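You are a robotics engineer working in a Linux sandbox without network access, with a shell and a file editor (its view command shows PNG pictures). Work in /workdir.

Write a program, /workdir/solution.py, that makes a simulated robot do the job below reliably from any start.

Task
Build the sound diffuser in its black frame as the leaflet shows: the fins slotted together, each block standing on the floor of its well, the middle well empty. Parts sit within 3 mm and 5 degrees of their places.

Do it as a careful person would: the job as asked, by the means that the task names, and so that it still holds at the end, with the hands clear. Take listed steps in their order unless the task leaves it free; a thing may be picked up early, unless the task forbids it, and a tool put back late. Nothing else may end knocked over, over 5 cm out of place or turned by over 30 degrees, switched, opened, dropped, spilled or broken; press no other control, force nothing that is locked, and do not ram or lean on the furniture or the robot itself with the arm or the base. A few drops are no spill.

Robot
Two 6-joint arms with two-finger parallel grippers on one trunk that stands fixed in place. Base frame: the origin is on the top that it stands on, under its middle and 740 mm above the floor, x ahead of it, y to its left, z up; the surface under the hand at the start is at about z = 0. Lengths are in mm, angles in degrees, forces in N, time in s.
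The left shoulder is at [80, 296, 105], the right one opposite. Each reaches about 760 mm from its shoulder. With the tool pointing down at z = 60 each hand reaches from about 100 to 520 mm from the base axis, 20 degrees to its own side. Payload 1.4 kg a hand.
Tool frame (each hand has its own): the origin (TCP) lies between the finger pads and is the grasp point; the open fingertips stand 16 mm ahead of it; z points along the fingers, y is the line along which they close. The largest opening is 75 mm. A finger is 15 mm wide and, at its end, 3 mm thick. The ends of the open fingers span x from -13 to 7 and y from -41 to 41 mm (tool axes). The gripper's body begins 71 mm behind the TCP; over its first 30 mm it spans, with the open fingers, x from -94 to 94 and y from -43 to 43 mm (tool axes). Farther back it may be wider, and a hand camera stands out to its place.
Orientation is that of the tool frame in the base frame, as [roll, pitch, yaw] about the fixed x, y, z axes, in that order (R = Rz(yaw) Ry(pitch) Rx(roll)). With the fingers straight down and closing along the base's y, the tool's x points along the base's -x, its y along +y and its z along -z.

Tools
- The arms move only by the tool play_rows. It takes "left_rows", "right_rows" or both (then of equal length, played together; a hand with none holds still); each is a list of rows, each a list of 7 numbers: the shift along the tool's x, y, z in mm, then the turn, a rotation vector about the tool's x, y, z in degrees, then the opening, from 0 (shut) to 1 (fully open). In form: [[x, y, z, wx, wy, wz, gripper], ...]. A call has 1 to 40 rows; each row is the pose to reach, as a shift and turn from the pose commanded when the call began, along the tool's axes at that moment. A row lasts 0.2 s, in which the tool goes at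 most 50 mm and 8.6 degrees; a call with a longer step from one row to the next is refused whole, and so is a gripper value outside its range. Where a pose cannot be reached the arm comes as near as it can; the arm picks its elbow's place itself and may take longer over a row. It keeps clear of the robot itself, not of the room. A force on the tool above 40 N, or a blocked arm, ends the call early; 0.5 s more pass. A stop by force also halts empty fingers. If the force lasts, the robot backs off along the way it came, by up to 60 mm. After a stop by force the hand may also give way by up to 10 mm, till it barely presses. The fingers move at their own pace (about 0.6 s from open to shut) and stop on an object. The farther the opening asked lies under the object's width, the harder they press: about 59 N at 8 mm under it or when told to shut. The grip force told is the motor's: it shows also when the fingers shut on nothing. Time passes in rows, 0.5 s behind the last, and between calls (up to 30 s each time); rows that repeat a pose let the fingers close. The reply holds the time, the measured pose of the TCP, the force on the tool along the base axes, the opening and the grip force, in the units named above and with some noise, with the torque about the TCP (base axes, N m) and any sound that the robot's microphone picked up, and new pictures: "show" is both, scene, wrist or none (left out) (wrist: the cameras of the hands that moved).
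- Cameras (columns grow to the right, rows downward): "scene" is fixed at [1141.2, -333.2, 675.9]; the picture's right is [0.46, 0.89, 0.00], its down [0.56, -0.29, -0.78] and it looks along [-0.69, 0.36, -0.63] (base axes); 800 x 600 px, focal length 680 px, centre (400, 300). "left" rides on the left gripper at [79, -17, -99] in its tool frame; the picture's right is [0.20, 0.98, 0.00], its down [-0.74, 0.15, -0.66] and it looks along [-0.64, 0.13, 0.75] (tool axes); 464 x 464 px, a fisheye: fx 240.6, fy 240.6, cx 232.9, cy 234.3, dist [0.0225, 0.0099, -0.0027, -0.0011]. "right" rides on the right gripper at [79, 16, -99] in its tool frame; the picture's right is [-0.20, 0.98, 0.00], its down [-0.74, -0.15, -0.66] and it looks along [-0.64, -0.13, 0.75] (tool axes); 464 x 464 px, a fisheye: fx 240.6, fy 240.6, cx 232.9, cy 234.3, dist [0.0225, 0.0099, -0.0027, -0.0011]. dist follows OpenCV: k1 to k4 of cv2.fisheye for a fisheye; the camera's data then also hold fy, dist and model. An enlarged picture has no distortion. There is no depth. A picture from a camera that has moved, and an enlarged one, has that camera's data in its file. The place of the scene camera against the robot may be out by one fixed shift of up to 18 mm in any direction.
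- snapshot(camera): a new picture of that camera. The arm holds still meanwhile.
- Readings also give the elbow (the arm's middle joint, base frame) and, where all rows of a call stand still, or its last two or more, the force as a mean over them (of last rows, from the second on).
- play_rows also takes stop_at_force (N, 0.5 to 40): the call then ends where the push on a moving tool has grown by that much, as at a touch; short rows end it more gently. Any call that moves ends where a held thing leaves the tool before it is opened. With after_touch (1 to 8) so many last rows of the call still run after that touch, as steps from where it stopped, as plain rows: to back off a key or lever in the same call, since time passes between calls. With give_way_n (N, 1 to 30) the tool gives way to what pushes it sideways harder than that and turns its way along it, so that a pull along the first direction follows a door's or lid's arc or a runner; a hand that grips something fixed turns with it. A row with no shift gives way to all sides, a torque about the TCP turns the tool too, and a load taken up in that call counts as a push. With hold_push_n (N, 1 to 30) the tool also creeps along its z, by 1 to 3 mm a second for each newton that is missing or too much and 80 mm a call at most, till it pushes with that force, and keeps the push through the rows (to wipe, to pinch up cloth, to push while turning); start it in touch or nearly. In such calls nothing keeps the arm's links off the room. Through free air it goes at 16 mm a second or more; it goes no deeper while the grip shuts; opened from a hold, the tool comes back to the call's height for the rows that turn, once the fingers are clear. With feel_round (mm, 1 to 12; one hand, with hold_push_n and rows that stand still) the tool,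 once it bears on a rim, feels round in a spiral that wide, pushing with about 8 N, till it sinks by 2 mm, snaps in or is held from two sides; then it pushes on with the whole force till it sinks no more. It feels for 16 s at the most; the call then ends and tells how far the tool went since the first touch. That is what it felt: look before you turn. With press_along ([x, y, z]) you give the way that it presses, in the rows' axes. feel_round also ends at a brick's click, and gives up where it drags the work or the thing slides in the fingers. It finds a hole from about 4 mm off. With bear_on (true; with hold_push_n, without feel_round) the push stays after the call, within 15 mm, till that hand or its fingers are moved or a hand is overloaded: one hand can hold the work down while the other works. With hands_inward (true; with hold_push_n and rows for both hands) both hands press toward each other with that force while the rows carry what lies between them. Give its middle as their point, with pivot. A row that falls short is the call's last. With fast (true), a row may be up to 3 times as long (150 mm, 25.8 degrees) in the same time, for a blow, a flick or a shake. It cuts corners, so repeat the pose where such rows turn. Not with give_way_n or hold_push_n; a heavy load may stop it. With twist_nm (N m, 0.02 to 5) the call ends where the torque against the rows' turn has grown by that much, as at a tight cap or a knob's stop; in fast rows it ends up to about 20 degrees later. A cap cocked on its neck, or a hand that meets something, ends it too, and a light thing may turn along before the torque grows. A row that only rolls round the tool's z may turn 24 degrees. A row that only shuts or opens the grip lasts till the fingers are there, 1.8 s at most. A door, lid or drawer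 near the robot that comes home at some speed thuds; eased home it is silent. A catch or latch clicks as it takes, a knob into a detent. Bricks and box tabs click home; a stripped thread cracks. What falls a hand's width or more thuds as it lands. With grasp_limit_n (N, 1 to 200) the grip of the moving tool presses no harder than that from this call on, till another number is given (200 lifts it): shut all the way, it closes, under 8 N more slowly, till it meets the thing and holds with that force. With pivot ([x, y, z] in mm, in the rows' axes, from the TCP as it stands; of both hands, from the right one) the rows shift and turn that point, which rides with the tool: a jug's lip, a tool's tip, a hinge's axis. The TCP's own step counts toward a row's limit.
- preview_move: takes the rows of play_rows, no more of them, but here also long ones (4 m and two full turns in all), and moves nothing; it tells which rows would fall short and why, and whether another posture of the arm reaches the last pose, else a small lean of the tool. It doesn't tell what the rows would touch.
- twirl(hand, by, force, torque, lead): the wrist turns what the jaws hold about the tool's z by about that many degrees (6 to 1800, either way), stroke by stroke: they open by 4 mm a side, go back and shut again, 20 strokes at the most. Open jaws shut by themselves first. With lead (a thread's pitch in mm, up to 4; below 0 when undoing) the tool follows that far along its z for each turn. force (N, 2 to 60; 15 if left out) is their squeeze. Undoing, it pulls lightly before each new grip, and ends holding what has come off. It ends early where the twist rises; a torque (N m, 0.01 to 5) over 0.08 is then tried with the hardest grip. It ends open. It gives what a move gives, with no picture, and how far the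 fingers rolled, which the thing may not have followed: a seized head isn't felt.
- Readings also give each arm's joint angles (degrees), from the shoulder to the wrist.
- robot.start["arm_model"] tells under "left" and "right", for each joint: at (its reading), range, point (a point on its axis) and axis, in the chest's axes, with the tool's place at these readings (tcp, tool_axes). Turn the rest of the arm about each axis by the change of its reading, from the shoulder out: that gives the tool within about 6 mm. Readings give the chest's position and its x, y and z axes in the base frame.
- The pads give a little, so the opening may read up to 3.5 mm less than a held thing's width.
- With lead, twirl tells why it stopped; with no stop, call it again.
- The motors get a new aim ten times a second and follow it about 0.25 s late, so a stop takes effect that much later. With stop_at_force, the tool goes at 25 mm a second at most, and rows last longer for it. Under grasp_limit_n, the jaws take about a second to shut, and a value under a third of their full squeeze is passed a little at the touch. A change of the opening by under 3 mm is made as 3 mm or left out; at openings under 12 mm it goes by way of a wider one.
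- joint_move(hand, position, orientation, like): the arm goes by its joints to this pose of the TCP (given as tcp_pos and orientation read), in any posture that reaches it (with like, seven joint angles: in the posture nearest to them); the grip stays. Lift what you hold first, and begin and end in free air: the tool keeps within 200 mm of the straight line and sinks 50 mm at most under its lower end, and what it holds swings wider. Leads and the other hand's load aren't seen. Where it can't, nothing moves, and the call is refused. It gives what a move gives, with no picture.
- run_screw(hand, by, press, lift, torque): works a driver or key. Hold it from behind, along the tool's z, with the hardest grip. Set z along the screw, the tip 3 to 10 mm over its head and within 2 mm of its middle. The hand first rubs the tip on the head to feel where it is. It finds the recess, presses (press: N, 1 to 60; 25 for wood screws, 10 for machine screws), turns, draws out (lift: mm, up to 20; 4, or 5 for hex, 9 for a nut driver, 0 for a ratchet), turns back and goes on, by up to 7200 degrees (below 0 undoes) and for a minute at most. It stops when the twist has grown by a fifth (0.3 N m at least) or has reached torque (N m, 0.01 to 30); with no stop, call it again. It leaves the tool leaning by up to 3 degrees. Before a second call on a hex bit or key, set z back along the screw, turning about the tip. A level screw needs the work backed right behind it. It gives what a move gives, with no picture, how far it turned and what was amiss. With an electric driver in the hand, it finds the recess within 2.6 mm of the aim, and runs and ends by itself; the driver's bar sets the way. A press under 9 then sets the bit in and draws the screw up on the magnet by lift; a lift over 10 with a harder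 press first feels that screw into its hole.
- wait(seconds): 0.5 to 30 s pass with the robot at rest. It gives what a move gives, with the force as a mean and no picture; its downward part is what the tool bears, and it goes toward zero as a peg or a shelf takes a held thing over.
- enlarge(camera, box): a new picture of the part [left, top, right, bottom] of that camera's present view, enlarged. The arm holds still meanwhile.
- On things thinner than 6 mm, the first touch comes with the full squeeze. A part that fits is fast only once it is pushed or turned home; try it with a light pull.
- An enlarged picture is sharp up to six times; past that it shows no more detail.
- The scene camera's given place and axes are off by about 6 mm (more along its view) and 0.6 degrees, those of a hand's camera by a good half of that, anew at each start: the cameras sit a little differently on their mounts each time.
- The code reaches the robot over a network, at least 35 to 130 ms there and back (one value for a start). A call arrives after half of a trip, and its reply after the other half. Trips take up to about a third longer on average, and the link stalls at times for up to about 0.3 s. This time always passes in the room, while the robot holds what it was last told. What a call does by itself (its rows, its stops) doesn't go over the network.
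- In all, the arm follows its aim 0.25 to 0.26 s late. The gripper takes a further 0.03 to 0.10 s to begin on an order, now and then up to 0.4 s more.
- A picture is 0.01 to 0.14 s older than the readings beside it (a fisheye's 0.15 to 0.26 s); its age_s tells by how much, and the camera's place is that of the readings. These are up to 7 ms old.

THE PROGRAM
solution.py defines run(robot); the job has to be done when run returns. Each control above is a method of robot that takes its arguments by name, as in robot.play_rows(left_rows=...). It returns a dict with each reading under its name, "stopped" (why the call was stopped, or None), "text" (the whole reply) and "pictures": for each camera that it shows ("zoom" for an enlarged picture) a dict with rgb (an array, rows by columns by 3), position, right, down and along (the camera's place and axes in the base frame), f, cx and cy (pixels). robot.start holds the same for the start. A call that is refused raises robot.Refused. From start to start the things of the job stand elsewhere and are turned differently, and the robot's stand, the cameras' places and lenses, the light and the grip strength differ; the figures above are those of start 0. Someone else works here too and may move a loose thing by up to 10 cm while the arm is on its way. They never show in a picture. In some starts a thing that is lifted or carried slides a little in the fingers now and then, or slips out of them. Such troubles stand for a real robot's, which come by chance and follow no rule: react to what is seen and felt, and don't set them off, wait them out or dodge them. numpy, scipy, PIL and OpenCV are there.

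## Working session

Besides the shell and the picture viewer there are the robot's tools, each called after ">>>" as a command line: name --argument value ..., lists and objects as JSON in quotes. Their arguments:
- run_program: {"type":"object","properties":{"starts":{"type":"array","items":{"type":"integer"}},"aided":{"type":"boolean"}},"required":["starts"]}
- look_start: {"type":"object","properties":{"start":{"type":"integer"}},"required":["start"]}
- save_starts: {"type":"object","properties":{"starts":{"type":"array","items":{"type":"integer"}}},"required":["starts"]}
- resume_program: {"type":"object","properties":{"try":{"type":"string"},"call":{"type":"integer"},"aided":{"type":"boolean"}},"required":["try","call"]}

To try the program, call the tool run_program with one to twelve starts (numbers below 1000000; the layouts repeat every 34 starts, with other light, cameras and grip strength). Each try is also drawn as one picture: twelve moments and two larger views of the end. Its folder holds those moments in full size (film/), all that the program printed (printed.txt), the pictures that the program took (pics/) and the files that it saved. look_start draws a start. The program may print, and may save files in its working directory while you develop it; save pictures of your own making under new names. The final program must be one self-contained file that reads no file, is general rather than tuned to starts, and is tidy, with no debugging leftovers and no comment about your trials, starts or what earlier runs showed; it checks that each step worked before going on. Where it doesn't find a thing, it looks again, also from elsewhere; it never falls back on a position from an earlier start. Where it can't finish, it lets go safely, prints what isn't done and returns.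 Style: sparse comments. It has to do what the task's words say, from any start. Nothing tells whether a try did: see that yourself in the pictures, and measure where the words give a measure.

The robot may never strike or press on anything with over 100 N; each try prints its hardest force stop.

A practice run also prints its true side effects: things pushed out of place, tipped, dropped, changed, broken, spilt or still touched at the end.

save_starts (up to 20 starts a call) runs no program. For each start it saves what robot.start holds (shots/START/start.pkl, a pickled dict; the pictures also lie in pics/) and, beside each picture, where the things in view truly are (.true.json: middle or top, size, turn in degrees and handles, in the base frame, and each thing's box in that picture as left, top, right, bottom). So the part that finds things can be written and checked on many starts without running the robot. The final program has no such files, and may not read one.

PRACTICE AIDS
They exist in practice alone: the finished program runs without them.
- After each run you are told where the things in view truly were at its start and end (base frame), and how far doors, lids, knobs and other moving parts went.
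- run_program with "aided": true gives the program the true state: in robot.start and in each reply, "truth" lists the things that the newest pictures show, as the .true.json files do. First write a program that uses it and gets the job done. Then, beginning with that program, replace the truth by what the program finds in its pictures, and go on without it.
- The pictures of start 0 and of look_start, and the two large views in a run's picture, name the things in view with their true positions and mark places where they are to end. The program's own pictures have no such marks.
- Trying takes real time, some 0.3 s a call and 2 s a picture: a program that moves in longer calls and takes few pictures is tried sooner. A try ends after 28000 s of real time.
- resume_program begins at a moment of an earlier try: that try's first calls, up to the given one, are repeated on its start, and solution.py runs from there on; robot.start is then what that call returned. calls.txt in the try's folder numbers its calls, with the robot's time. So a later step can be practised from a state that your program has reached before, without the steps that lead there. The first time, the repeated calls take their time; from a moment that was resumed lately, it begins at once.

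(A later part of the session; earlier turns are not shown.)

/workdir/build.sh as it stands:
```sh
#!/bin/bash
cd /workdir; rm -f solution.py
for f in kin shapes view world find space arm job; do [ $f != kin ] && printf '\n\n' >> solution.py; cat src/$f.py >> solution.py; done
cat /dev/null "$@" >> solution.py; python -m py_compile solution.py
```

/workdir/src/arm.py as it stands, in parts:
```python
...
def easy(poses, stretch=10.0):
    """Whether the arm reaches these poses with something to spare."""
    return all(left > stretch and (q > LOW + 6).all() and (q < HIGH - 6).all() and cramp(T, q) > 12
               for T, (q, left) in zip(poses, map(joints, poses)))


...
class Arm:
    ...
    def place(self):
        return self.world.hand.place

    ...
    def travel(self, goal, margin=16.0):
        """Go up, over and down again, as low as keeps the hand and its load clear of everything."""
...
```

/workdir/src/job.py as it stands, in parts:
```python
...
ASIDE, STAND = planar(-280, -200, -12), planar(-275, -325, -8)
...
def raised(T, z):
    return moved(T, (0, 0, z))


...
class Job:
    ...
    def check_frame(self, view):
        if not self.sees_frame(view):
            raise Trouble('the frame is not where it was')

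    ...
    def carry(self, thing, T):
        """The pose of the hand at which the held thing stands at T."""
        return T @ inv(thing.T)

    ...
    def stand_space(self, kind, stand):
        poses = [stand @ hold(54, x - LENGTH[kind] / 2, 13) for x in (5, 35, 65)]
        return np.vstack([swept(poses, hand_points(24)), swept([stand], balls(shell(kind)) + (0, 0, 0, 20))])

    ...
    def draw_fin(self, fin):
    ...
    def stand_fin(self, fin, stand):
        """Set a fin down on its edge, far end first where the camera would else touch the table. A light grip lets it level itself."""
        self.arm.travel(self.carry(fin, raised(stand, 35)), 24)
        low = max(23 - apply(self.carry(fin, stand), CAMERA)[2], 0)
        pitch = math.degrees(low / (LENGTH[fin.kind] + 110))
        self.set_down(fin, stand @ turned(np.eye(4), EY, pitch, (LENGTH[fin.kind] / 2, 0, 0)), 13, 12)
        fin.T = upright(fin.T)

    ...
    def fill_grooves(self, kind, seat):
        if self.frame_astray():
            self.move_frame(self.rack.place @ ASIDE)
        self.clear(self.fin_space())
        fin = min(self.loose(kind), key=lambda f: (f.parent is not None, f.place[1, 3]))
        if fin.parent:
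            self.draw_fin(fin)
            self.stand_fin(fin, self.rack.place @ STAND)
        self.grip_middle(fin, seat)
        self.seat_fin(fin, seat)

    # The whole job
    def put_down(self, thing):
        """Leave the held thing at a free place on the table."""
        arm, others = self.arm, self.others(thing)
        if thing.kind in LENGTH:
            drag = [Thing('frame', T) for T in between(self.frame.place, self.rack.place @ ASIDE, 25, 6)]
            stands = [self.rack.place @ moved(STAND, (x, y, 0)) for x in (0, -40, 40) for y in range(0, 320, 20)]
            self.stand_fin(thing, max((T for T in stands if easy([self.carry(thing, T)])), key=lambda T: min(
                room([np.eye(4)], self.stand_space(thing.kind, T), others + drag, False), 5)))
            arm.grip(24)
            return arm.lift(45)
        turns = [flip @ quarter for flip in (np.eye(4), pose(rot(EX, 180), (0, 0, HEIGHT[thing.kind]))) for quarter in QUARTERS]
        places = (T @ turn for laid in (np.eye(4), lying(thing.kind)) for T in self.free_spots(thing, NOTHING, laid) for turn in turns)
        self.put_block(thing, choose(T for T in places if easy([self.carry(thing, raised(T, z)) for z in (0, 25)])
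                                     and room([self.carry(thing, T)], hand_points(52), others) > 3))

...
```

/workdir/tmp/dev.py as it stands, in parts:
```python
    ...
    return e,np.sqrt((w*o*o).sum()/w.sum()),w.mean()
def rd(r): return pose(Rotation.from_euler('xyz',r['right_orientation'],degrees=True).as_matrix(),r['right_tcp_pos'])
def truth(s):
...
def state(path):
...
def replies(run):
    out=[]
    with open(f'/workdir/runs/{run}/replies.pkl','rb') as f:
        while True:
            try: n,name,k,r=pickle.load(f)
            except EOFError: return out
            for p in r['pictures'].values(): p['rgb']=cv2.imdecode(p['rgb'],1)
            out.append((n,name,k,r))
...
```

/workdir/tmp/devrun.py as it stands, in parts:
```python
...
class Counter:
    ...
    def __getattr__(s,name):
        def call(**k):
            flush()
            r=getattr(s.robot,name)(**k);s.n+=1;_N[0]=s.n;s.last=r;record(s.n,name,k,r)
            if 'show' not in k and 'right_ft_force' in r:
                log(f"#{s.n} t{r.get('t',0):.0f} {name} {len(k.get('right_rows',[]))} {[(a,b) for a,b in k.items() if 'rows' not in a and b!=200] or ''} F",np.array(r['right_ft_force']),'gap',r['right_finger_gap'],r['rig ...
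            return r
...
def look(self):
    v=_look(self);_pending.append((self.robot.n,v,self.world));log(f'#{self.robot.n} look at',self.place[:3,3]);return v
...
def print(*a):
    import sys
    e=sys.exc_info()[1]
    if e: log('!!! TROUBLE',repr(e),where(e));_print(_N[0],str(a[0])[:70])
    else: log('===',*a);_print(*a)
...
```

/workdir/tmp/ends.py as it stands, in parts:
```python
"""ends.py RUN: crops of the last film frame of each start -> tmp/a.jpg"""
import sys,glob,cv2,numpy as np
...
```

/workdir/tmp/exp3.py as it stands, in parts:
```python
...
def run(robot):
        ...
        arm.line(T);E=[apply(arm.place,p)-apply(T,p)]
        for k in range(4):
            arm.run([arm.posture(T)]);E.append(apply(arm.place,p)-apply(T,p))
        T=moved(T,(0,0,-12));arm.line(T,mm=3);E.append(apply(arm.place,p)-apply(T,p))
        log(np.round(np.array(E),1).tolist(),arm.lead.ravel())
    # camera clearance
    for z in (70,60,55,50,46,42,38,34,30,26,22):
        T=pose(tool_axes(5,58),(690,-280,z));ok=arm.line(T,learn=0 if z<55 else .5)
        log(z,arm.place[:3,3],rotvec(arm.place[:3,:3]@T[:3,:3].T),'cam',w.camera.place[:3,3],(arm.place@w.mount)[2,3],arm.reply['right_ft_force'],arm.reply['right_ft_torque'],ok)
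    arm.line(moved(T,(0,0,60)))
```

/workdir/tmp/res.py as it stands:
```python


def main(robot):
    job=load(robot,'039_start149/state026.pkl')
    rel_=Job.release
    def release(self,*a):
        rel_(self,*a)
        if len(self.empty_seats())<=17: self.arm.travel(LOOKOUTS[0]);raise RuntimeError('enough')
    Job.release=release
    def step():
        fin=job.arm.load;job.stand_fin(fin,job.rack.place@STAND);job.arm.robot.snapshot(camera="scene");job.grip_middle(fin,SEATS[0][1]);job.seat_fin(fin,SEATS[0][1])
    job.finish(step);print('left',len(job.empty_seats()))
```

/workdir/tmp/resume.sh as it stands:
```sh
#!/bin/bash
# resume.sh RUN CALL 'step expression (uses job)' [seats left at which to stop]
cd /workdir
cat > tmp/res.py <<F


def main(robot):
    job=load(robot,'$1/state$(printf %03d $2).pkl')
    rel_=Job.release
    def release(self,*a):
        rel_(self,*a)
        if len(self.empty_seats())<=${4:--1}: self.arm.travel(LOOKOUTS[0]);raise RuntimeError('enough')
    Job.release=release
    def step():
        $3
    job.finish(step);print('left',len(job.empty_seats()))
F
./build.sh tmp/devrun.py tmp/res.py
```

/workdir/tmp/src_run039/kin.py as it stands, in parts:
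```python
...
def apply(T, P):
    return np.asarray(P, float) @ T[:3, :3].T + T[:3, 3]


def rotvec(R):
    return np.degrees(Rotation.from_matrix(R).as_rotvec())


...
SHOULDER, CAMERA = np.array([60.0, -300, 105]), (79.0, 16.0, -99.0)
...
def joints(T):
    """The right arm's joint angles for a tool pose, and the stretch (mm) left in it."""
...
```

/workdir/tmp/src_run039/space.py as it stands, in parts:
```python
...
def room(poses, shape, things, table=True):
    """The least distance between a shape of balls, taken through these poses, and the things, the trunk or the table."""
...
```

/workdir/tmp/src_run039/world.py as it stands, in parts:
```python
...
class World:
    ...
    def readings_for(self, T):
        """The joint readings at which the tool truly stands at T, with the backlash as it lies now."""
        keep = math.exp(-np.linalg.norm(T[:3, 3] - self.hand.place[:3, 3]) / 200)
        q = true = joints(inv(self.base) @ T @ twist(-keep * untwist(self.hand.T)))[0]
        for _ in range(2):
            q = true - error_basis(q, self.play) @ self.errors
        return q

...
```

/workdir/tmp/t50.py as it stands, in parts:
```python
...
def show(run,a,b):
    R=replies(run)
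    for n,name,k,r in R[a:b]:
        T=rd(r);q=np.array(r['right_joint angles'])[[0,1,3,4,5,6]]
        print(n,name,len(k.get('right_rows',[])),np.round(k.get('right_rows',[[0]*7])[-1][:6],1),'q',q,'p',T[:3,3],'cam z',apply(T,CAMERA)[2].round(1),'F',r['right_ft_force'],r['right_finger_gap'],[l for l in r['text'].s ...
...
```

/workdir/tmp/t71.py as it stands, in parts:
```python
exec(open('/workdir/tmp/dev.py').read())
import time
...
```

```bash
cd /workdir && grep -v "fit\|seek\|REL" runs/040_start149/log.txt | cut -c1-150 | sed 's/  */ /g' | head -48; grep -A7 "=== stand_fin" runs/040_start149/log.txt | tail -16 | cut -c1-150 | sed 's/  */ /g'; ls runs/040_start149/pics/*scene.png
```

```text
=== stand_fin ('long', array([ 494.56, -348.95, 56.92])) [ 482.1 -347.25 0. ]
#27 t59 play_rows 1 F [-0.5 0.1 2.1] gap 3.1 57.2 
#28 t61 play_rows 8 [('grasp_limit_n', 12)] F [-7. 1.2 9.6] gap 3.7 15.3 
 line to [ 378.84 -331.71 33.49] miss [12.09 -1.65 18.87] [-0.42 -4.13 -0.17]
#29 t63 play_rows 3 F [-1.1 0.8 -2.8] gap 3.1 57.1 
 line to [ 390.93 -333.36 82.36] miss [-1.28 1.18 -0.59] [0.29 0.14 0.25]
!!! TROUBLE Trouble('something is in the way') finish:1641 step:1798 g:1752 stand_fin:1521 set_down:1260
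=== saved 29 trouble
#31 t64 play_rows 1 F [-0.8 0.3 -2.1] gap 3.1 56.8 
#32 t66 play_rows 8 F [ 1.8 -1. -1.7] gap 3.1 56.6 
 line to [ 389.67 -332.14 200. ] miss [-1.68 -0.28 -0.06] [ 0.04 0.1 -0.16]
#33 t66 joint_move 0 [('hand', 'right'), ('position', [391.3, -328.0, 199.1]), ('orientation', [176.6, 61.30000000000003, 169.3])] F [ 1.1 -0.2 0.5] 
#34 t71 play_rows 19 F [-2. -0.4 -3.2] gap 3.1 56.9 
#35 look at [ 330.47 -191.36 266.25]
#36 t78 play_rows 7 F [-4.6 -3.3 -8. ] gap 3.1 57.2 
#37 look at [305.32 -38.6 323.12]
#38 t83 play_rows 9 F [-0.3 -0.5 0.4] gap 3.1 57.5 
#39 look at [518.14 -88.63 248.18]
=== survey missing [] not upright [('long', array([582.24, -58.53, 163.69]))] frame [ 471.61 -290.27]
=== saved 39 survey
=== put_down ('long', array([582.24, -58.53, 163.69]))
=== stand_fin ('long', array([582.24, -58.53, 163.69])) [524.8 -67.54 0. ]
#40 t89 play_rows 20 F [-0.8 0. 1.8] gap 3.1 56.6 
#41 t92 play_rows 8 [('grasp_limit_n', 12)] F [-1.4 -0.7 2.1] gap 3.7 15.5 
 line to [421.55 -51.94 33.49] miss [-0.23 0.67 1.71] [ 0.46 -0.23 -0.09]
#42 t92 play_rows 1 F [-0.6 -1.7 1.1] gap 13.6 0.2 
#43 t93 play_rows 1 F [-0.6 -0.3 1.9] gap 23.5 0.1 
#44 t95 play_rows 4 F [ 1.6 0.3 -3.3] gap 23.5 0.1 
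 line to [420.91 -50.98 78.22] miss [-0.54 0.39 -2.12] [-0.06 0.17 0.01]
=== fill_grooves long [ 0. 20.5 18. ]
=== move_frame [ 478.18 -222.07 0. ]
#45 t99 play_rows 18 F [ 8.1 -0.3 2. ] gap 29.6 0.0 
#46 look at [ 457.1 -353.55 82.46]
#47 t102 play_rows 6 F [-0.6 0.4 2. ] gap 29.6 0.1 
 line to [ 457.25 -354.72 39.8 ] miss [ 0.97 -0.84 2.17] [-0.07 -0.05 -0.11]
#48 t103 play_rows 1 F [ 1. -0.5 2.6] gap 11.6 57.4 
#49 t106 play_rows 10 F [-4.2 -3.5 0.2] gap 11.9 56.4 
 line to [ 463.04 -277.65 39.78] miss [-1.14 -8.64 2.23] [-0.93 0.07 -0.32]
#50 t107 play_rows 1 F [-0.1 0.4 0.2] gap 25.8 0.1 
#51 t109 play_rows 4 F [ 6.1 0.2 -0.3] gap 25.8 0.0 
 line to [ 462.05 -286.36 102.41] miss [-0.52 0.1 -1.68] [ 0.1 0.19 -0.31]
#52 look at [ 461.53 -286.28 100.63]
=== grip_middle ('long', array([523.13, -67.81, 0. ])) [ 0. 20.5 18. ]
#53 t112 play_rows 9 F [-4.4 -2.6 -0.8] gap 29.9 0.0 
#54 look at [520.09 -65.98 74.76]
#55 t115 play_rows 9 F [-8.4 -2.9 -2.1] gap 29.9 0.0 
 line to [519.32 -67.6 37.08] miss [-1.2 3.55 1.44] [ 0.08 -0.41 0.52]
#56 t116 play_rows 1 F [-5.8 -2.7 0.6] gap 3.1 56.9 
#77 t155 play_rows 23 F [1.3 0.4 4. ] gap 2.7 56.8 
#78 t157 play_rows 8 [('grasp_limit_n', 12)] F [-0.8 1.1 3.3] gap 3.1 14.1 
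 line to [ 375.45 -332.04 35.17] miss [ 3.15 -0.14 4.15] [-0.19 -1.1 0.04]
#79 t158 play_rows 1 F [-0.8 0. 2.7] gap 13.3 0.1 
=== grip_middle ('long', array([ 485.35, -348.1 , 0. ])) [ 0. -20.5 18. ]
#80 t162 play_rows 18 F [-5.1 0.8 -0.8] gap 13.3 0.1 
 line to [ 481.38 -347.5 36.8 ] miss [ 0.05 -0.94 0.15] [-0.06 -0.29 -0.04]
--
=== stand_fin ('short', array([ 731.32, -124.32, 57.53])) [ 481.43 -347.9 0. ]
#106 t205 play_rows 15 F [1.2 0.1 3.6] gap 3.1 57.1 
#107 t207 play_rows 8 [('grasp_limit_n', 12)] F [-0.8 0.1 4. ] gap 3.7 14.2 
 line to [ 424.94 -339.4 26.41] miss [ 3.53 -0.99 3.76] [-0.33 -0.94 -0.05]
#108 t208 play_rows 1 F [0.3 0.1 1.9] gap 12.6 0.0 
=== grip_middle ('short', array([ 485.41, -349.09, 0. ])) [61.5 0. 18. ]
#109 t211 play_rows 10 F [-7.8 0.4 -1. ] gap 12.6 0.1 
 line to [ 481.17 -348.46 36.75] miss [-0.23 -1.69 -1.07] [-0.14 0.14 -0.17]
runs/040_start149/pics/040_scene.png
```

```bash
cd /workdir && python - <<'E'
exec(open('tmp/dev.py').read())
ims=[]
for run,lo,hi in (('039_start149',26,28),('039_start150',47,49),('039_start150',189,192),('039_start150',202,205)):
    for n,name,k,r in replies(run):
        if lo<=n<=hi and name=='snapshot':
            im=np.ascontiguousarray(r['pictures']['scene']['rgb'][:,:,::-1])[170:420,20:400]
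            im=cv2.resize(im,None,fx=2,fy=2,interpolation=cv2.INTER_CUBIC);cv2.putText(im,f'{run} {n}',(5,20),0,.6,(0,255,255),2);ims.append(im)
print(len(ims))
while len(ims)<4: ims.append(ims[0]*0)
cv2.imwrite('tmp/a.jpg',np.vstack([np.hstack(ims[:2]),np.hstack(ims[2:4])]))
E
```

```text
4
```

View /workdir/tmp/a.jpg

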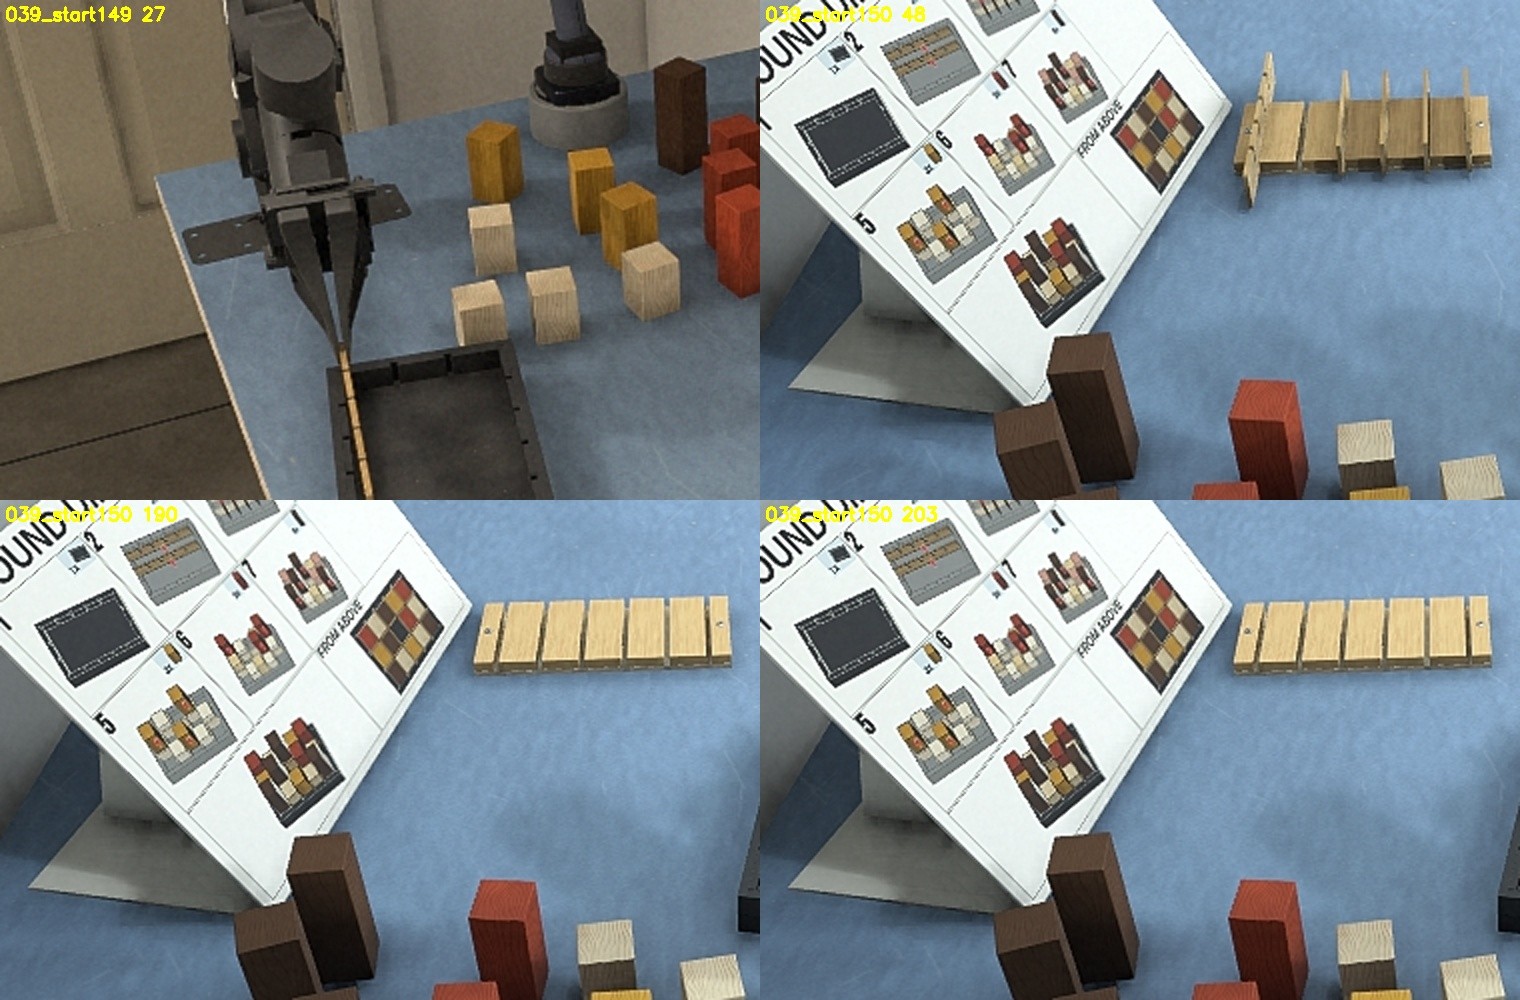

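```bash
cd /workdir && python - <<'E'
exec(open('tmp/dev.py').read())
ims=[]
R=replies('039_start150')
for lo,hi in ((47,49),(189,192),(202,205)):
    for n,name,k,r in R:
        if lo<=n<=hi and name=='snapshot':
            im=np.ascontiguousarray(r['pictures']['scene']['rgb'][:,:,::-1])[260:500,420:700]
            im=cv2.resize(im,None,fx=2,fy=2,interpolation=cv2.INTER_CUBIC);cv2.putText(im,f'{n}',(5,20),0,.6,(0,255,255),2);ims.append(im)
b=[cv2.resize(cv2.imread(f'runs/039_start150/v{n}.jpg')[100:660,200:760],(560,560)) for n in (195,197,199)]
cv2.imwrite('tmp/a.jpg',np.vstack([np.hstack(ims),np.hstack(b)]))
E
grep -v "fit\|seek" runs/039_start150/log.txt | grep -A22 "^#189" | cut -c1-130 | sed 's/  */ /g'
```

```text
#189 t380 play_rows 1 F [0.1 0.2 0.4] gap 13.0 0.0 
!!! TROUBLE Trouble('the arm fell short') g:1731 stand_fin:1499 set_down:1262 grip:976 play:913
=== saved 189 trouble
#191 t382 play_rows 1 F [ 0.8 0.7 -0.1] gap 2.7 52.9 
#192 t384 play_rows 11 F [ 0.1 -0.7 -3.9] gap 2.7 52.9 
 line to [ 417.83 -334.82 200. ] miss [-15.46 1.38 -20.21] [ 0.04 0.41 -0.03]
#193 t385 joint_move 0 [('hand', 'right'), ('position', [416.2, -332.8, 196.6]), ('orientation', [-179.0, 64.50000000000001, 174.2
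#194 t390 play_rows 19 F [-1.1 -0.5 -3.2] gap 2.7 53.0 
#195 look at [ 330.79 -191.68 268.44]
#196 t396 play_rows 7 F [-2.8 -1.8 -3.6] gap 2.7 52.9 
#197 look at [304.74 -39.09 324.45]
#198 t401 play_rows 9 F [-2.9 -0.5 -1.7] gap 2.7 53.3 
#199 look at [519.62 -87.5 250.74]
=== survey missing [] not upright [('short', array([558.09, -58.07, 198.21]))] frame [ 461.56 -219.99]
=== saved 199 survey
=== put_down ('short', array([558.09, -58.07, 198.21]))
=== stand_fin ('short', array([558.09, -58.07, 198.21])) [ 467.55 -343.26 0. ]
#200 t407 play_rows 19 F [-1.2 1.2 1.6] gap 2.7 53.6 
#201 t409 play_rows 7 F [-1.3 0.6 5.5] gap 2.7 52.2 
 line to [ 404.86 -334.01 32.25] miss [10.87 -0.82 15.71] [-0.42 -3.85 0.05]
#202 t410 play_rows 1 F [ 0.3 1.3 -0.5] gap 12.7 0.1 
!!! TROUBLE Trouble('the arm fell short') g:1731 stand_fin:1499 set_down:1262 grip:976 play:913
=== saved 202 trouble
```

View /workdir/tmp/a.jpg

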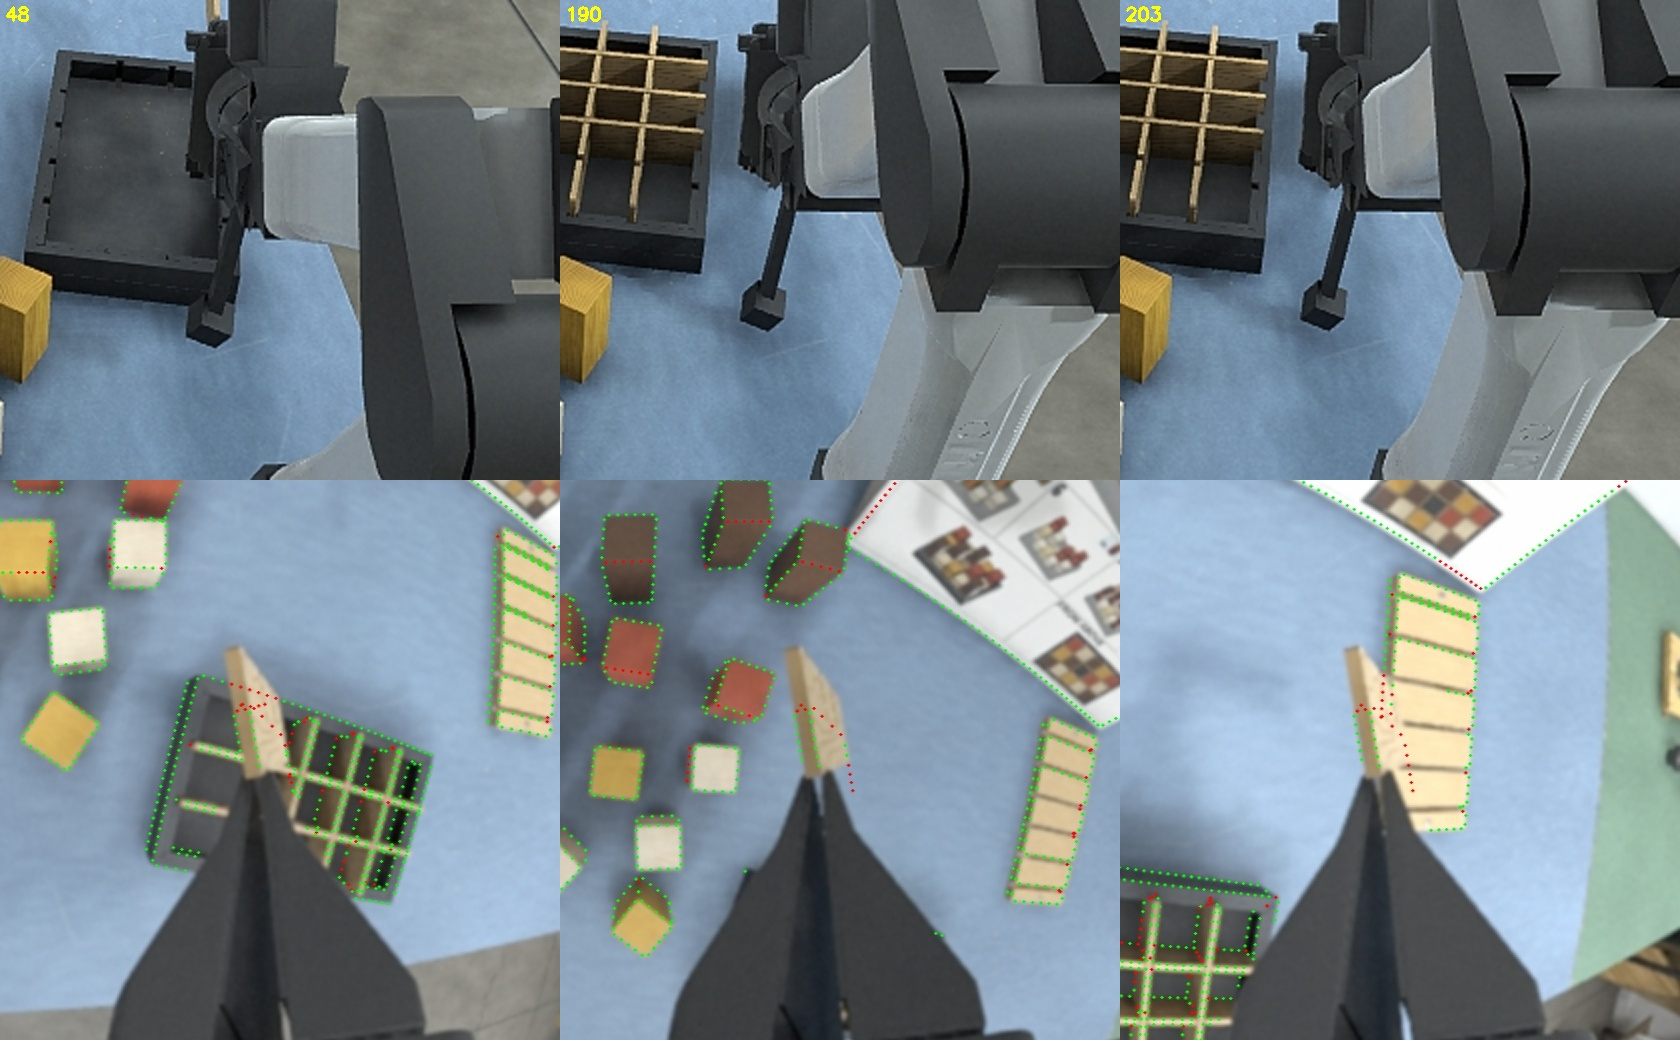

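```bash
cd /workdir && python - <<'E'
p='src/job.py';s=open(p).read()
def rep(a,b,n=1):
    global s
    assert s.count(a)==n,(a,s.count(a));s=s.replace(a,b)
rep('''        self.arm.travel(self.carry(fin, raised(stand, 35)), 24)
        low =''','''        low =''')
rep('''            self.draw_fin(fin)
            self.stand_fin(fin, self.rack.place @ STAND)
''','''            self.draw_fin(fin)
            self.arm.travel(self.carry(fin, raised(self.rack.place @ STAND, 35)), 24)
            self.check_frame(self.arm.look())
            self.stand_fin(fin, self.rack.place @ STAND)
''')
rep('''            self.stand_fin(thing, max((T for T in stands if easy([self.carry(thing, T)])), key=lambda T: min(
                room([np.eye(4)], self.stand_space(thing.kind, T), others + drag, False), 5)))
''','''            stand = max((T for T in stands if easy([self.carry(thing, T)])),
                        key=lambda T: min(room([np.eye(4)], self.stand_space(thing.kind, T), others + drag, False), 5))
            arm.travel(self.carry(thing, raised(stand, 35)), 24)
            self.stand_fin(thing, stand)
''')
open(p,'w').write(s)
E
tmp/resume.sh 039_start150 199 'job.put_down(job.arm.load)' 14
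```

```text
(no output)
```

>>> resume_program --try "039_start150" --call 199

```text
start 150: the program ran to its end; ended at 653 s after 119 calls; force stops 0; side effects: none; picture: runs/041_start150/film.png
truly, at the start (base frame, mm): diffuser frame middle [495.0, -33.0, 18.0], turned 2.0 degrees; long fin middle [760.0, 37.0, 22.0], turned 0.0 degrees; long fin middle [760.0, 75.0, 22.0], turned 0.0 degrees; short fin middle [760.0, -115.0, 22.0], turned 0.0 degrees; short fin middle [760.0, -77.0, 22.0], turned 0.0 degrees; short fin middle [760.0, -39.0, 22.0], turned 0.0 degrees; short fin middle [760.0, -1.0, 22.0], turned 0.0 degrees; maple diffuser block middle [399.0, -239.0, 25.0], turned -7.0 degrees; maple diffuser block middle [365.0, -159.0, 25.0], turned 25.0 degrees; maple diffuser block middle [297.0, -107.0, 25.0], turned 8.0 degrees; maple diffuser block middle [333.0, -39.0, 25.0], turned 5.0 degrees; bamboo diffuser block middle [258.0, -52.0, 34.0], turned 4.0 degrees; bamboo diffuser block middle [289.0, -170.0, 34.0], turned -34.0 degrees; bamboo diffuser block middle [109.0, -133.0, 34.0], turned 29.0 degrees; padauk diffuser block middle [338.0, 24.0, 43.0], turned -7.0 degrees; padauk diffuser block middle [252.0, 39.0, 43.0], turned -1.0 degrees
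truly, at the end (base frame, mm): diffuser frame middle [478.0, -220.0, 18.0], turned -12.0 degrees; long fin middle [482.0, -201.0, 35.0], turned -12.0 degrees; long fin middle [474.0, -241.0, 35.0], turned -12.0 degrees; short fin middle [538.0, -233.0, 35.0], turned 78.0 degrees; short fin middle [498.0, -225.0, 35.0], turned 78.0 degrees; short fin middle [458.0, -216.0, 35.0], turned 78.0 degrees; short fin middle [502.0, -325.0, 2.0], turned -8.0 degrees; maple diffuser block middle [211.0, -134.0, 25.0], turned 51.0 degrees; maple diffuser block middle [166.0, -44.0, 25.0], turned 72.0 degrees; maple diffuser block middle [297.0, -107.0, 25.0], turned 8.0 degrees; maple diffuser block middle [333.0, -39.0, 25.0], turned 5.0 degrees; bamboo diffuser block middle [256.0, -52.0, 34.0], turned 1.0 degrees; bamboo diffuser block middle [289.0, -170.0, 34.0], turned -34.0 degrees; bamboo diffuser block middle [109.0, -133.0, 34.0], turned 29.0 degrees; padauk diffuser block middle [338.0, 24.0, 43.0], turned -7.0 degrees; padauk diffuser block middle [252.0, 39.0, 43.0], turned -1.0 degrees
202 Setback: the arm fell short
204 Setback: stopped in row 1 (right hand): the held thing left the tool; 
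223 Setback: no short part is to be seen
241 Setback: no short part is to be seen
258 Setback: the fingers missed a fin
277 Setback: no short part is to be seen
295 Setback: no short part is to be seen
311 Setback: the fingers missed a fin
left 15
```

```bash
cd /workdir && grep -v "fit\|seek\|REL" runs/041_start150/log.txt | cut -c1-150 | sed 's/  */ /g' | head -12; grep "seek short" runs/041_start150/log.txt | cut -c1-200 | sed 's/  */ /g' | head -12; python - <<'E'
exec(open('tmp/dev.py').read())
for n,name,k,r in replies('041_start150')[:6]:
    if 'right_tcp_pos' in r: print(n,name,r['right_joint angles'],r['right_ft_force'],r['right_ft_torque'],r['right_tcp_pos'],r['right_orientation'],r['right_elbow'],[l for l in r['text'].split('\n') if 'reach' in l])
job=state('041_start150/state202.pkl');print(job.arm.aim)
job=state('039_start150/state199.pkl');w=job.world
fin=job.arm.load;print(fin.T[:3,3],rotvec(fin.T[:3,:3]))
goal=job.carry(fin,job.rack.place@STAND);q=w.readings_for(goal);print(goal[:3,3],q,joints(goal)[0],apply(goal,CAMERA),w.errors[:6])
E
```

```text
=== put_down ('short', array([558.09, -58.07, 198.21]))
#200 t407 play_rows 19 F [-0.9 0.4 2.2] gap 2.7 53.5 
=== stand_fin ('short', array([ 466.83, -343.19, 32.7 ])) [ 467.55 -343.26 0. ]
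#201 t409 play_rows 8 [('grasp_limit_n', 12)] F [-1.1 0.9 6.5] gap 3.0 12.8 
 line to [ 404.86 -334.01 32.25] miss [10.33 -1.09 15.27] [-0.11 -3.49 -0.42]
#202 t410 play_rows 1 F [-0.7 0.3 -0.1] gap 13.2 0.0 
!!! TROUBLE Trouble('the arm fell short') g:1755 stand_fin:1520 set_down:1262 grip:976 play:913
=== saved 202 trouble
#204 t411 play_rows 1 F [ 0.8 -0.2 0.6] gap 0.0 39.4 stopped in row 1 (right hand): the held thing left the tool; the commanded pose is now the meas
!!! TROUBLE Trouble('stopped in row 1 (right hand): the held thing left the tool; the commanded pose is now the measured one') finish:1644 recover:178
=== saved 204 trouble
#206 t412 play_rows 1 F [ 0.4 -0.2 0.4] gap 0.0 39.3 
 seek short False 14 17 21 22 21 19 21 17 17 15 14 16 1 1 1 4 2 4 6 8 8 0 9 14 7 10 12 16 18 14 17 19 17 15 16 14 13 16 19 22 27 29 30 33 33 33 32 29 7 10 12 13 15 19 20 22 24 25 24 24 5 5 9 10 11
 seek short False 0 from [ 467.84 -343.41 0. ] to [ 467.84 -343.41 0. ] [ 0. 0. -8.37]
 seek short False 8 12 15 17 18 22 24 25 26 29 27 25 5 8 11 12 14 14 18 17 18 21 22 20 0 0 0 0 0 0 0 0 0 0 0 0 0 0 0 0 0 0 0 0 0 0 0 0 0 0 0 0 0 0 0 0 0 0 0 0 0 0 0 0 0 0 0 0 0 0 0 0 from [-90. -9
 seek short False 28 from [ 467.69 -343.48 0. ] to [ 467.69 -343.48 0. ] [ 0. 0. -8.38]
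 seek short False 0 0 0 0 0 0 0 0 0 0 0 0 0 0 0 0 0 0 0 0 0 0 0 0 0 0 0 0 0 0 0 0 0 0 0 0 0 0 0 0 0 0 0 0 0 0 0 0 0 0 0 0 0 0 0 0 0 0 0 0 11 9 15 18 0 0 0 0 0 0 0 0 from [-90. -95. 5.] to [-90. 
 seek short False 0 from [ 467.73 -343.55 0. ] to [ 467.73 -343.55 0. ] [ 0. 0. -8.38]
 seek short False 10 from [-61.5 0. 18. ] to [-61.5 0. 18. ] [ 0. 0. 90.]
 seek short False 13 18 19 22 24 22 25 28 32 0 0 0 1 3 2 5 1 3 8 9 9 0 0 15 6 9 12 14 15 16 17 17 17 15 16 15 13 15 19 21 27 29 30 32 32 32 31 29 6 8 9 12 14 18 22 22 23 24 25 23 5 8 9 10 11 15 16
 seek short False 0 from [ 468.11 -343.73 0. ] to [ 468.11 -343.73 0. ] [ 0. 0. -8.34]
 seek short False 8 11 14 17 18 22 24 25 26 29 27 25 6 9 9 12 14 15 17 17 16 21 22 21 0 0 0 0 0 0 0 0 0 0 0 0 0 0 0 0 0 0 0 0 0 0 0 0 0 0 0 0 0 0 0 0 0 0 0 0 0 0 0 0 0 0 0 0 0 0 0 0 from [-90. -95
 seek short False 29 from [ 468.01 -343.78 0. ] to [ 468.01 -343.78 0. ] [ 0. 0. -8.34]
 seek short False 0 0 0 0 0 0 0 0 0 0 0 0 0 0 0 0 0 0 0 0 0 0 0 0 0 0 0 0 0 0 0 0 0 0 0 0 0 0 0 0 0 0 0 0 0 0 0 0 0 0 0 0 0 0 0 0 0 0 0 0 0 0 0 0 0 0 0 0 0 0 0 0 from [-90. -95. 5.] to [-90. -95
199 start [12.7, 22.8, 0.0, 64.9, 48.8, 66.5, 85.0] [-3.9, 0.5, -3.5] [-0.03, 0.05, -0.04] [530.0, -84.7, 264.3] [133.0, -13.2, 123.0] [179.0, -273.0, 347.8] []
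200 play_rows [-4.2, -14.9, 0.0, 149.0, -15.3, 92.6, 0.6] [-0.9, 0.4, 2.2] [0.03, 0.07, 0.04] [417.4, -333.5, 78.4] [-178.6, 61.2, 174.5] [12.0, -296.0, 360.0] []
201 play_rows [-4.4, -9.3, 0.0, 152.0, -26.4, 92.7, 1.1] [-1.1, 0.9, 6.5] [0.02, 0.09, 0.06] [427.7, -335.0, 61.2] [-179.5, 63.7, 173.2] [37.0, -297.8, 366.1] []
202 play_rows [-4.4, -9.4, 0.0, 151.9, -26.8, 92.5, 1.1] [-0.7, 0.3, -0.1] [0.03, -0.04, -0.05] [429.5, -335.0, 64.0] [-179.7, 64.3, 173.2] [37.1, -298.0, 365.0] ["right hand out of reach, approached as far as the arm can: row 1 (row 1: the arm can't take that pose from this posture; short by 0.0 mm and 4.0 degrees)"]
204 play_rows [-4.3, -9.4, 0.0, 151.9, -27.0, 92.6, 1.1] [0.8, -0.2, 0.6] [0.03, -0.01, 0.0] [429.8, -334.5, 64.6] [-179.7, 64.5, 173.2] [37.1, -298.0, 365.0] []
[ -4.45  -9.41 151.83 -26.69  92.42   1.02]
[-8.02  0.   70.82] [   0.  -122.2   -0. ]
[ 404.03 -333.89   30.96] [ -4.41  -8.54 154.46 -27.54  92.39   0.67] [ -4.21  -8.87 154.86 -23.71  93.53   2.23] [ 281.84 -299.7    16.87] [ 0.   -0.09 -1.36  3.84  1.    1.62]
```

```bash
cd /workdir && python - <<'E'
exec(open('tmp/dev.py').read())
for n,name,k,r in replies('041_start150')[2:4]:
    print(n,np.array(k['right_rows']));print(r['text'][:1500])
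R=replies('039_start150')
for n,name,k,r in R:
    if name=='play_rows' and 'right_rows' in k and 12<r['right_finger_gap']<14 and len(k['right_rows'])==1:
        p=[x for x in R if x[0]==n-1][0][3]
        print(n,p['right_joint angles'],r['right_joint angles'],r['right_tcp_pos'],r['right_orientation'])
E
```

```text
201 [[ 4.77  0.12  2.54  0.    0.74 -0.04  0.  ]
 [ 8.1   0.21  4.6   0.    0.97 -0.05  0.  ]
 [11.42  0.29  6.65  0.    1.2  -0.06  0.  ]
 [14.76  0.37  8.7   0.01  1.43 -0.07  0.  ]
 [18.68  0.45 10.62  0.01  1.45 -0.08  0.  ]
 [22.61  0.52 12.54  0.01  1.48 -0.08  0.  ]
 [26.55  0.59 14.45  0.01  1.5  -0.08  0.  ]
 [30.5   1.23 16.34  0.02  1.52  0.66  0.  ]]
t: 408.9
left_tcp_pos: [359.5, 320.5, 398.8]
left_orientation: [180.0, 54.9, -179.8]
left_ft_force: [0.2, 0.0, 0.2]
left_ft_torque: [0.03, 0.01, 0.01]
left_finger_gap: 75.1
left_gripper_force: 0.0
left_joint angles: [-6.0, -7.7, 0.0, 56.6, 76.4, 85.2, -3.4]
left_elbow: [45.1, 298.0, 367.1]
right_tcp_pos: [427.7, -335.0, 61.2]
right_orientation: [-179.5, 63.7, 173.2]
right_ft_force: [-1.1, 0.9, 6.5]
right_ft_torque: [0.02, 0.09, 0.06]
right_finger_gap: 3.0
right_gripper_force: 12.8
right_joint angles: [-4.4, -9.3, 0.0, 152.0, -26.4, 92.7, 1.1]
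right_elbow: [37.0, -297.8, 366.1]
right joints allow a turn about the tool's z of: [120.0, -120.0]
chest position: [-0.1, 0.0, 105.0]
chest axes: [[1.0, 0.0, 0.0], [0.0, 1.0, 0.0], [0.0, 0.0, 1.0]]
202 [[0.   0.   0.   0.   0.   0.   0.17]]
t: 410.3
left_tcp_pos: [359.5, 320.5, 398.8]
left_orientation: [180.0, 54.9, -179.8]
left_ft_force: [-0.8, -0.6, 1.1]
left_mean force: [-0.19, 0.01, -0.03]
left_ft_torque: [0.02, 0.0, 0.0]
left_finger_gap: 75.1
left_gripper_force: 0.1
left_joint angles: [-6.0, -7.7, 0.0, 56.6, 76.4, 85.2, -3.4]
left_elbow: [45.1, 298.0, 367.1]
right_tcp_pos: [429.5, -335.0, 64.0]
right_orientation: [-179.7, 64.3, 173.2]
right_ft_force: [-0.7, 0.3, -0.1]
right_mean force: [0.84, 0.35, 0.8]
right_ft_torque: [0.03, -0.04, -0.05]
right_finger_gap: 13.2
right_gripper_force: 0.0
right_joint angles: [-4.4, -9.4, 0.0, 151.9, -26.8, 92.5, 1.1]
right_elbow: [37.1, -298.0, 365.0]
right hand out of reach, approached as far as the arm can: row 1 (row 1: the arm can't take that pose from this posture; short by 0.0 mm and 4.0 degrees)
right joints allow a turn about the tool's z of: [120.0, -120.0]
chest position: [-0.1, 0.0, 105.0]
chest axes: [[1.0, 0.0, 0.0], [0.0, 1.0, 0.0], [0.0, 0.0, 1.0]]
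60 [41.8, 8.5, 0.0, 131.5, -9.0, 128.6, 31.9] [41.8, 8.8, 0.0, 131.5, -9.0, 128.6, 32.0] [417.1, -95.4, 43.4] [174.6, 58.8, 168.7]
95 [-3.4, -22.7, 0.0, 162.0, -22.3, 93.4, 1.1] [-3.3, -22.3, 0.0, 162.5, -22.9, 93.4, 1.1] [374.7, -327.2, 50.2] [-178.7, 62.7, 174.3]
119 [-4.6, -5.3, 0.0, 146.8, -18.3, 91.8, 0.6] [-4.5, -5.4, 0.0, 146.8, -18.5, 91.9, 0.7] [431.2, -334.4, 46.4] [-179.1, 57.1, 174.3]
143 [-4.9, -5.3, 0.0, 146.7, -17.9, 91.7, 0.6] [-4.8, -5.3, 0.0, 146.8, -17.9, 92.0, 0.6] [429.5, -336.4, 44.2] [-179.0, 56.5, 174.0]
166 [-4.4, -7.1, 0.0, 151.2, -25.5, 92.3, 0.7] [-4.3, -7.1, 0.0, 151.2, -25.7, 92.4, 0.7] [428.6, -334.2, 50.8] [-178.9, 61.6, 174.2]
189 [-4.4, -8.9, 0.0, 152.2, -27.2, 92.3, 0.6] [-4.3, -9.0, 0.0, 152.1, -27.7, 92.3, 0.6] [430.3, -334.4, 63.0] [-179.0, 64.6, 174.2]
202 [-4.4, -9.3, 0.0, 152.3, -27.1, 92.4, 0.6] [-4.4, -9.4, 0.0, 152.2, -27.5, 92.3, 0.6] [429.6, -334.7, 64.1] [-179.1, 64.7, 174.1]
```

```bash
cd /workdir && tmp/resume.sh 039_start150 199 'arm=job.arm;fin=arm.load;S=job.rack.place@STAND;arm.travel(job.carry(fin,raised(S,35)),24);v=arm.look();job.world.observe(v,fin,.25,((4,0,5),(0,10,0)));log(fin.place[:3,3],rotvec(fin.place[:3,:3]));goal=pose(arm.place[:3,:3],(404.86,-334,34.25));arm.line(raised(goal,15),raised(goal,-2),mm=5,learn=0,squeeze=12);arm.play([arm.aim],show="wrist",squeeze=12);v=job.world.view(arm.reply["pictures"]["right"]);job.world.observe(v,fin,.25,((4,0,5),(0,10,0)));log(fin.place[:3,3],rotvec(fin.place[:3,:3]));draw(v,job.world.bodies(),"low");arm.line(raised(arm.place,-2),learn=0,squeeze=12);arm.grip(13);arm.look();arm.line(goal);arm.look();arm.look();raise RuntimeError("enough")' 14
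```

```text
(no output)
```

>>> resume_program --try "039_start150" --call 199

```text
start 150: the program ran to its end; ended at 416 s after 10 calls; force stops 0; side effects: none; picture: runs/042_start150/film.png
truly, at the start (base frame, mm): diffuser frame middle [495.0, -33.0, 18.0], turned 2.0 degrees; long fin middle [760.0, 37.0, 22.0], turned 0.0 degrees; long fin middle [760.0, 75.0, 22.0], turned 0.0 degrees; short fin middle [760.0, -115.0, 22.0], turned 0.0 degrees; short fin middle [760.0, -77.0, 22.0], turned 0.0 degrees; short fin middle [760.0, -39.0, 22.0], turned 0.0 degrees; short fin middle [760.0, -1.0, 22.0], turned 0.0 degrees; maple diffuser block middle [399.0, -239.0, 25.0], turned -7.0 degrees; maple diffuser block middle [365.0, -159.0, 25.0], turned 25.0 degrees; maple diffuser block middle [297.0, -107.0, 25.0], turned 8.0 degrees; maple diffuser block middle [333.0, -39.0, 25.0], turned 5.0 degrees; bamboo diffuser block middle [258.0, -52.0, 34.0], turned 4.0 degrees; bamboo diffuser block middle [289.0, -170.0, 34.0], turned -34.0 degrees; bamboo diffuser block middle [109.0, -133.0, 34.0], turned 29.0 degrees; padauk diffuser block middle [338.0, 24.0, 43.0], turned -7.0 degrees; padauk diffuser block middle [252.0, 39.0, 43.0], turned -1.0 degrees
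truly, at the end (base frame, mm): diffuser frame middle [478.0, -220.0, 18.0], turned -12.0 degrees; long fin middle [482.0, -201.0, 35.0], turned -12.0 degrees; long fin middle [474.0, -241.0, 35.0], turned -12.0 degrees; short fin middle [538.0, -233.0, 35.0], turned 78.0 degrees; short fin middle [498.0, -225.0, 35.0], turned 78.0 degrees; short fin middle [458.0, -216.0, 35.0], turned 78.0 degrees; short fin middle [496.0, -343.0, 17.0], turned -8.0 degrees; maple diffuser block middle [211.0, -134.0, 25.0], turned 51.0 degrees; maple diffuser block middle [166.0, -44.0, 25.0], turned 72.0 degrees; maple diffuser block middle [297.0, -107.0, 25.0], turned 8.0 degrees; maple diffuser block middle [333.0, -39.0, 25.0], turned 5.0 degrees; bamboo diffuser block middle [256.0, -52.0, 34.0], turned 1.0 degrees; bamboo diffuser block middle [289.0, -170.0, 34.0], turned -34.0 degrees; bamboo diffuser block middle [109.0, -133.0, 34.0], turned 29.0 degrees; padauk diffuser block middle [338.0, 24.0, 43.0], turned -7.0 degrees; padauk diffuser block middle [252.0, 39.0, 43.0], turned -1.0 degrees
209 END
```

```bash
cd /workdir && cat runs/042_start150/log.txt | cut -c1-150 | sed 's/  */ /g' | head -30; cd runs/042_start150; ls *.jpg; python - <<'E'
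import cv2,numpy as np,glob
f=['v201.jpg','low.jpg']+sorted(glob.glob('v*.jpg'))[1:3]
b=[cv2.resize(cv2.imread(n)[120:520,260:660],(600,600)) for n in f]
cv2.imwrite('/workdir/tmp/a.jpg',np.vstack([np.hstack(b[:2]),np.hstack(b[2:])]))
E
```

```text
#200 t406 play_rows 19 F [-0.1 0.4 4. ] gap 2.7 52.7 
#201 look at [ 403.04 -333.51 63.55]
 fit short q0.14 n26 [ 0.31 0.3 -0.79] [-0.07 0.09 0.12]
 fit short? q0.18 n56 [-6.66 0.6 -9.42] [-1.61 -8.01 1.77]
[ 466.25 -342.72 31.92] [ 0.05 0.6 -8.29]
#202 t409 play_rows 7 [('grasp_limit_n', 12)] F [-0.2 -0.1 5.7] gap 3.0 12.3 
 line to [ 404.86 -334. 32.25] miss [ 9.31 -1.19 15.47] [-0.48 -3.48 -0.13]
 fit short q0.20 n26 [ 0.19 -0.05 1.32] [ 0.19 0.48 -0.25]
 fit short? q0.27 n41 [ 0.71 0.04 -6.09] [-1.08 -4.4 -0.16]
[ 479.76 -344.73 14.04] [-0.91 -7.39 -8.52]
#204 t411 play_rows 1 [('grasp_limit_n', 12)] F [-0.1 0.3 -0.2] gap 3.0 13.3 
 line to [ 414.18 -335.18 45.73] miss [ 0.37 -0.15 2.72] [-0.06 -0.6 0.01]
#205 t412 play_rows 1 F [-0.6 1.5 1.8] gap 13.2 0.0 
#206 look at [ 413.49 -335.59 47.39]
#207 t414 play_rows 2 F [-0.9 0.3 -0.3] gap 13.2 0.0 
 line to [ 404.86 -334. 34.25] miss [0.21 0.13 0.61] [-0.09 -0.03 0.18]
#208 look at [ 405.13 -333.67 34.86]
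#209 look at [ 405.23 -333.76 34.86]
!!! END RuntimeError('enough') run:1737 main:1802 finish:1644 step:1801
!!! TROUBLE RuntimeError('enough') run:1737 main:1802 finish:1644 step:1801
real 30.122370719909668 cpu 0.86555451
low.jpg
v201.jpg
v206.jpg
v208.jpg
v209.jpg
```

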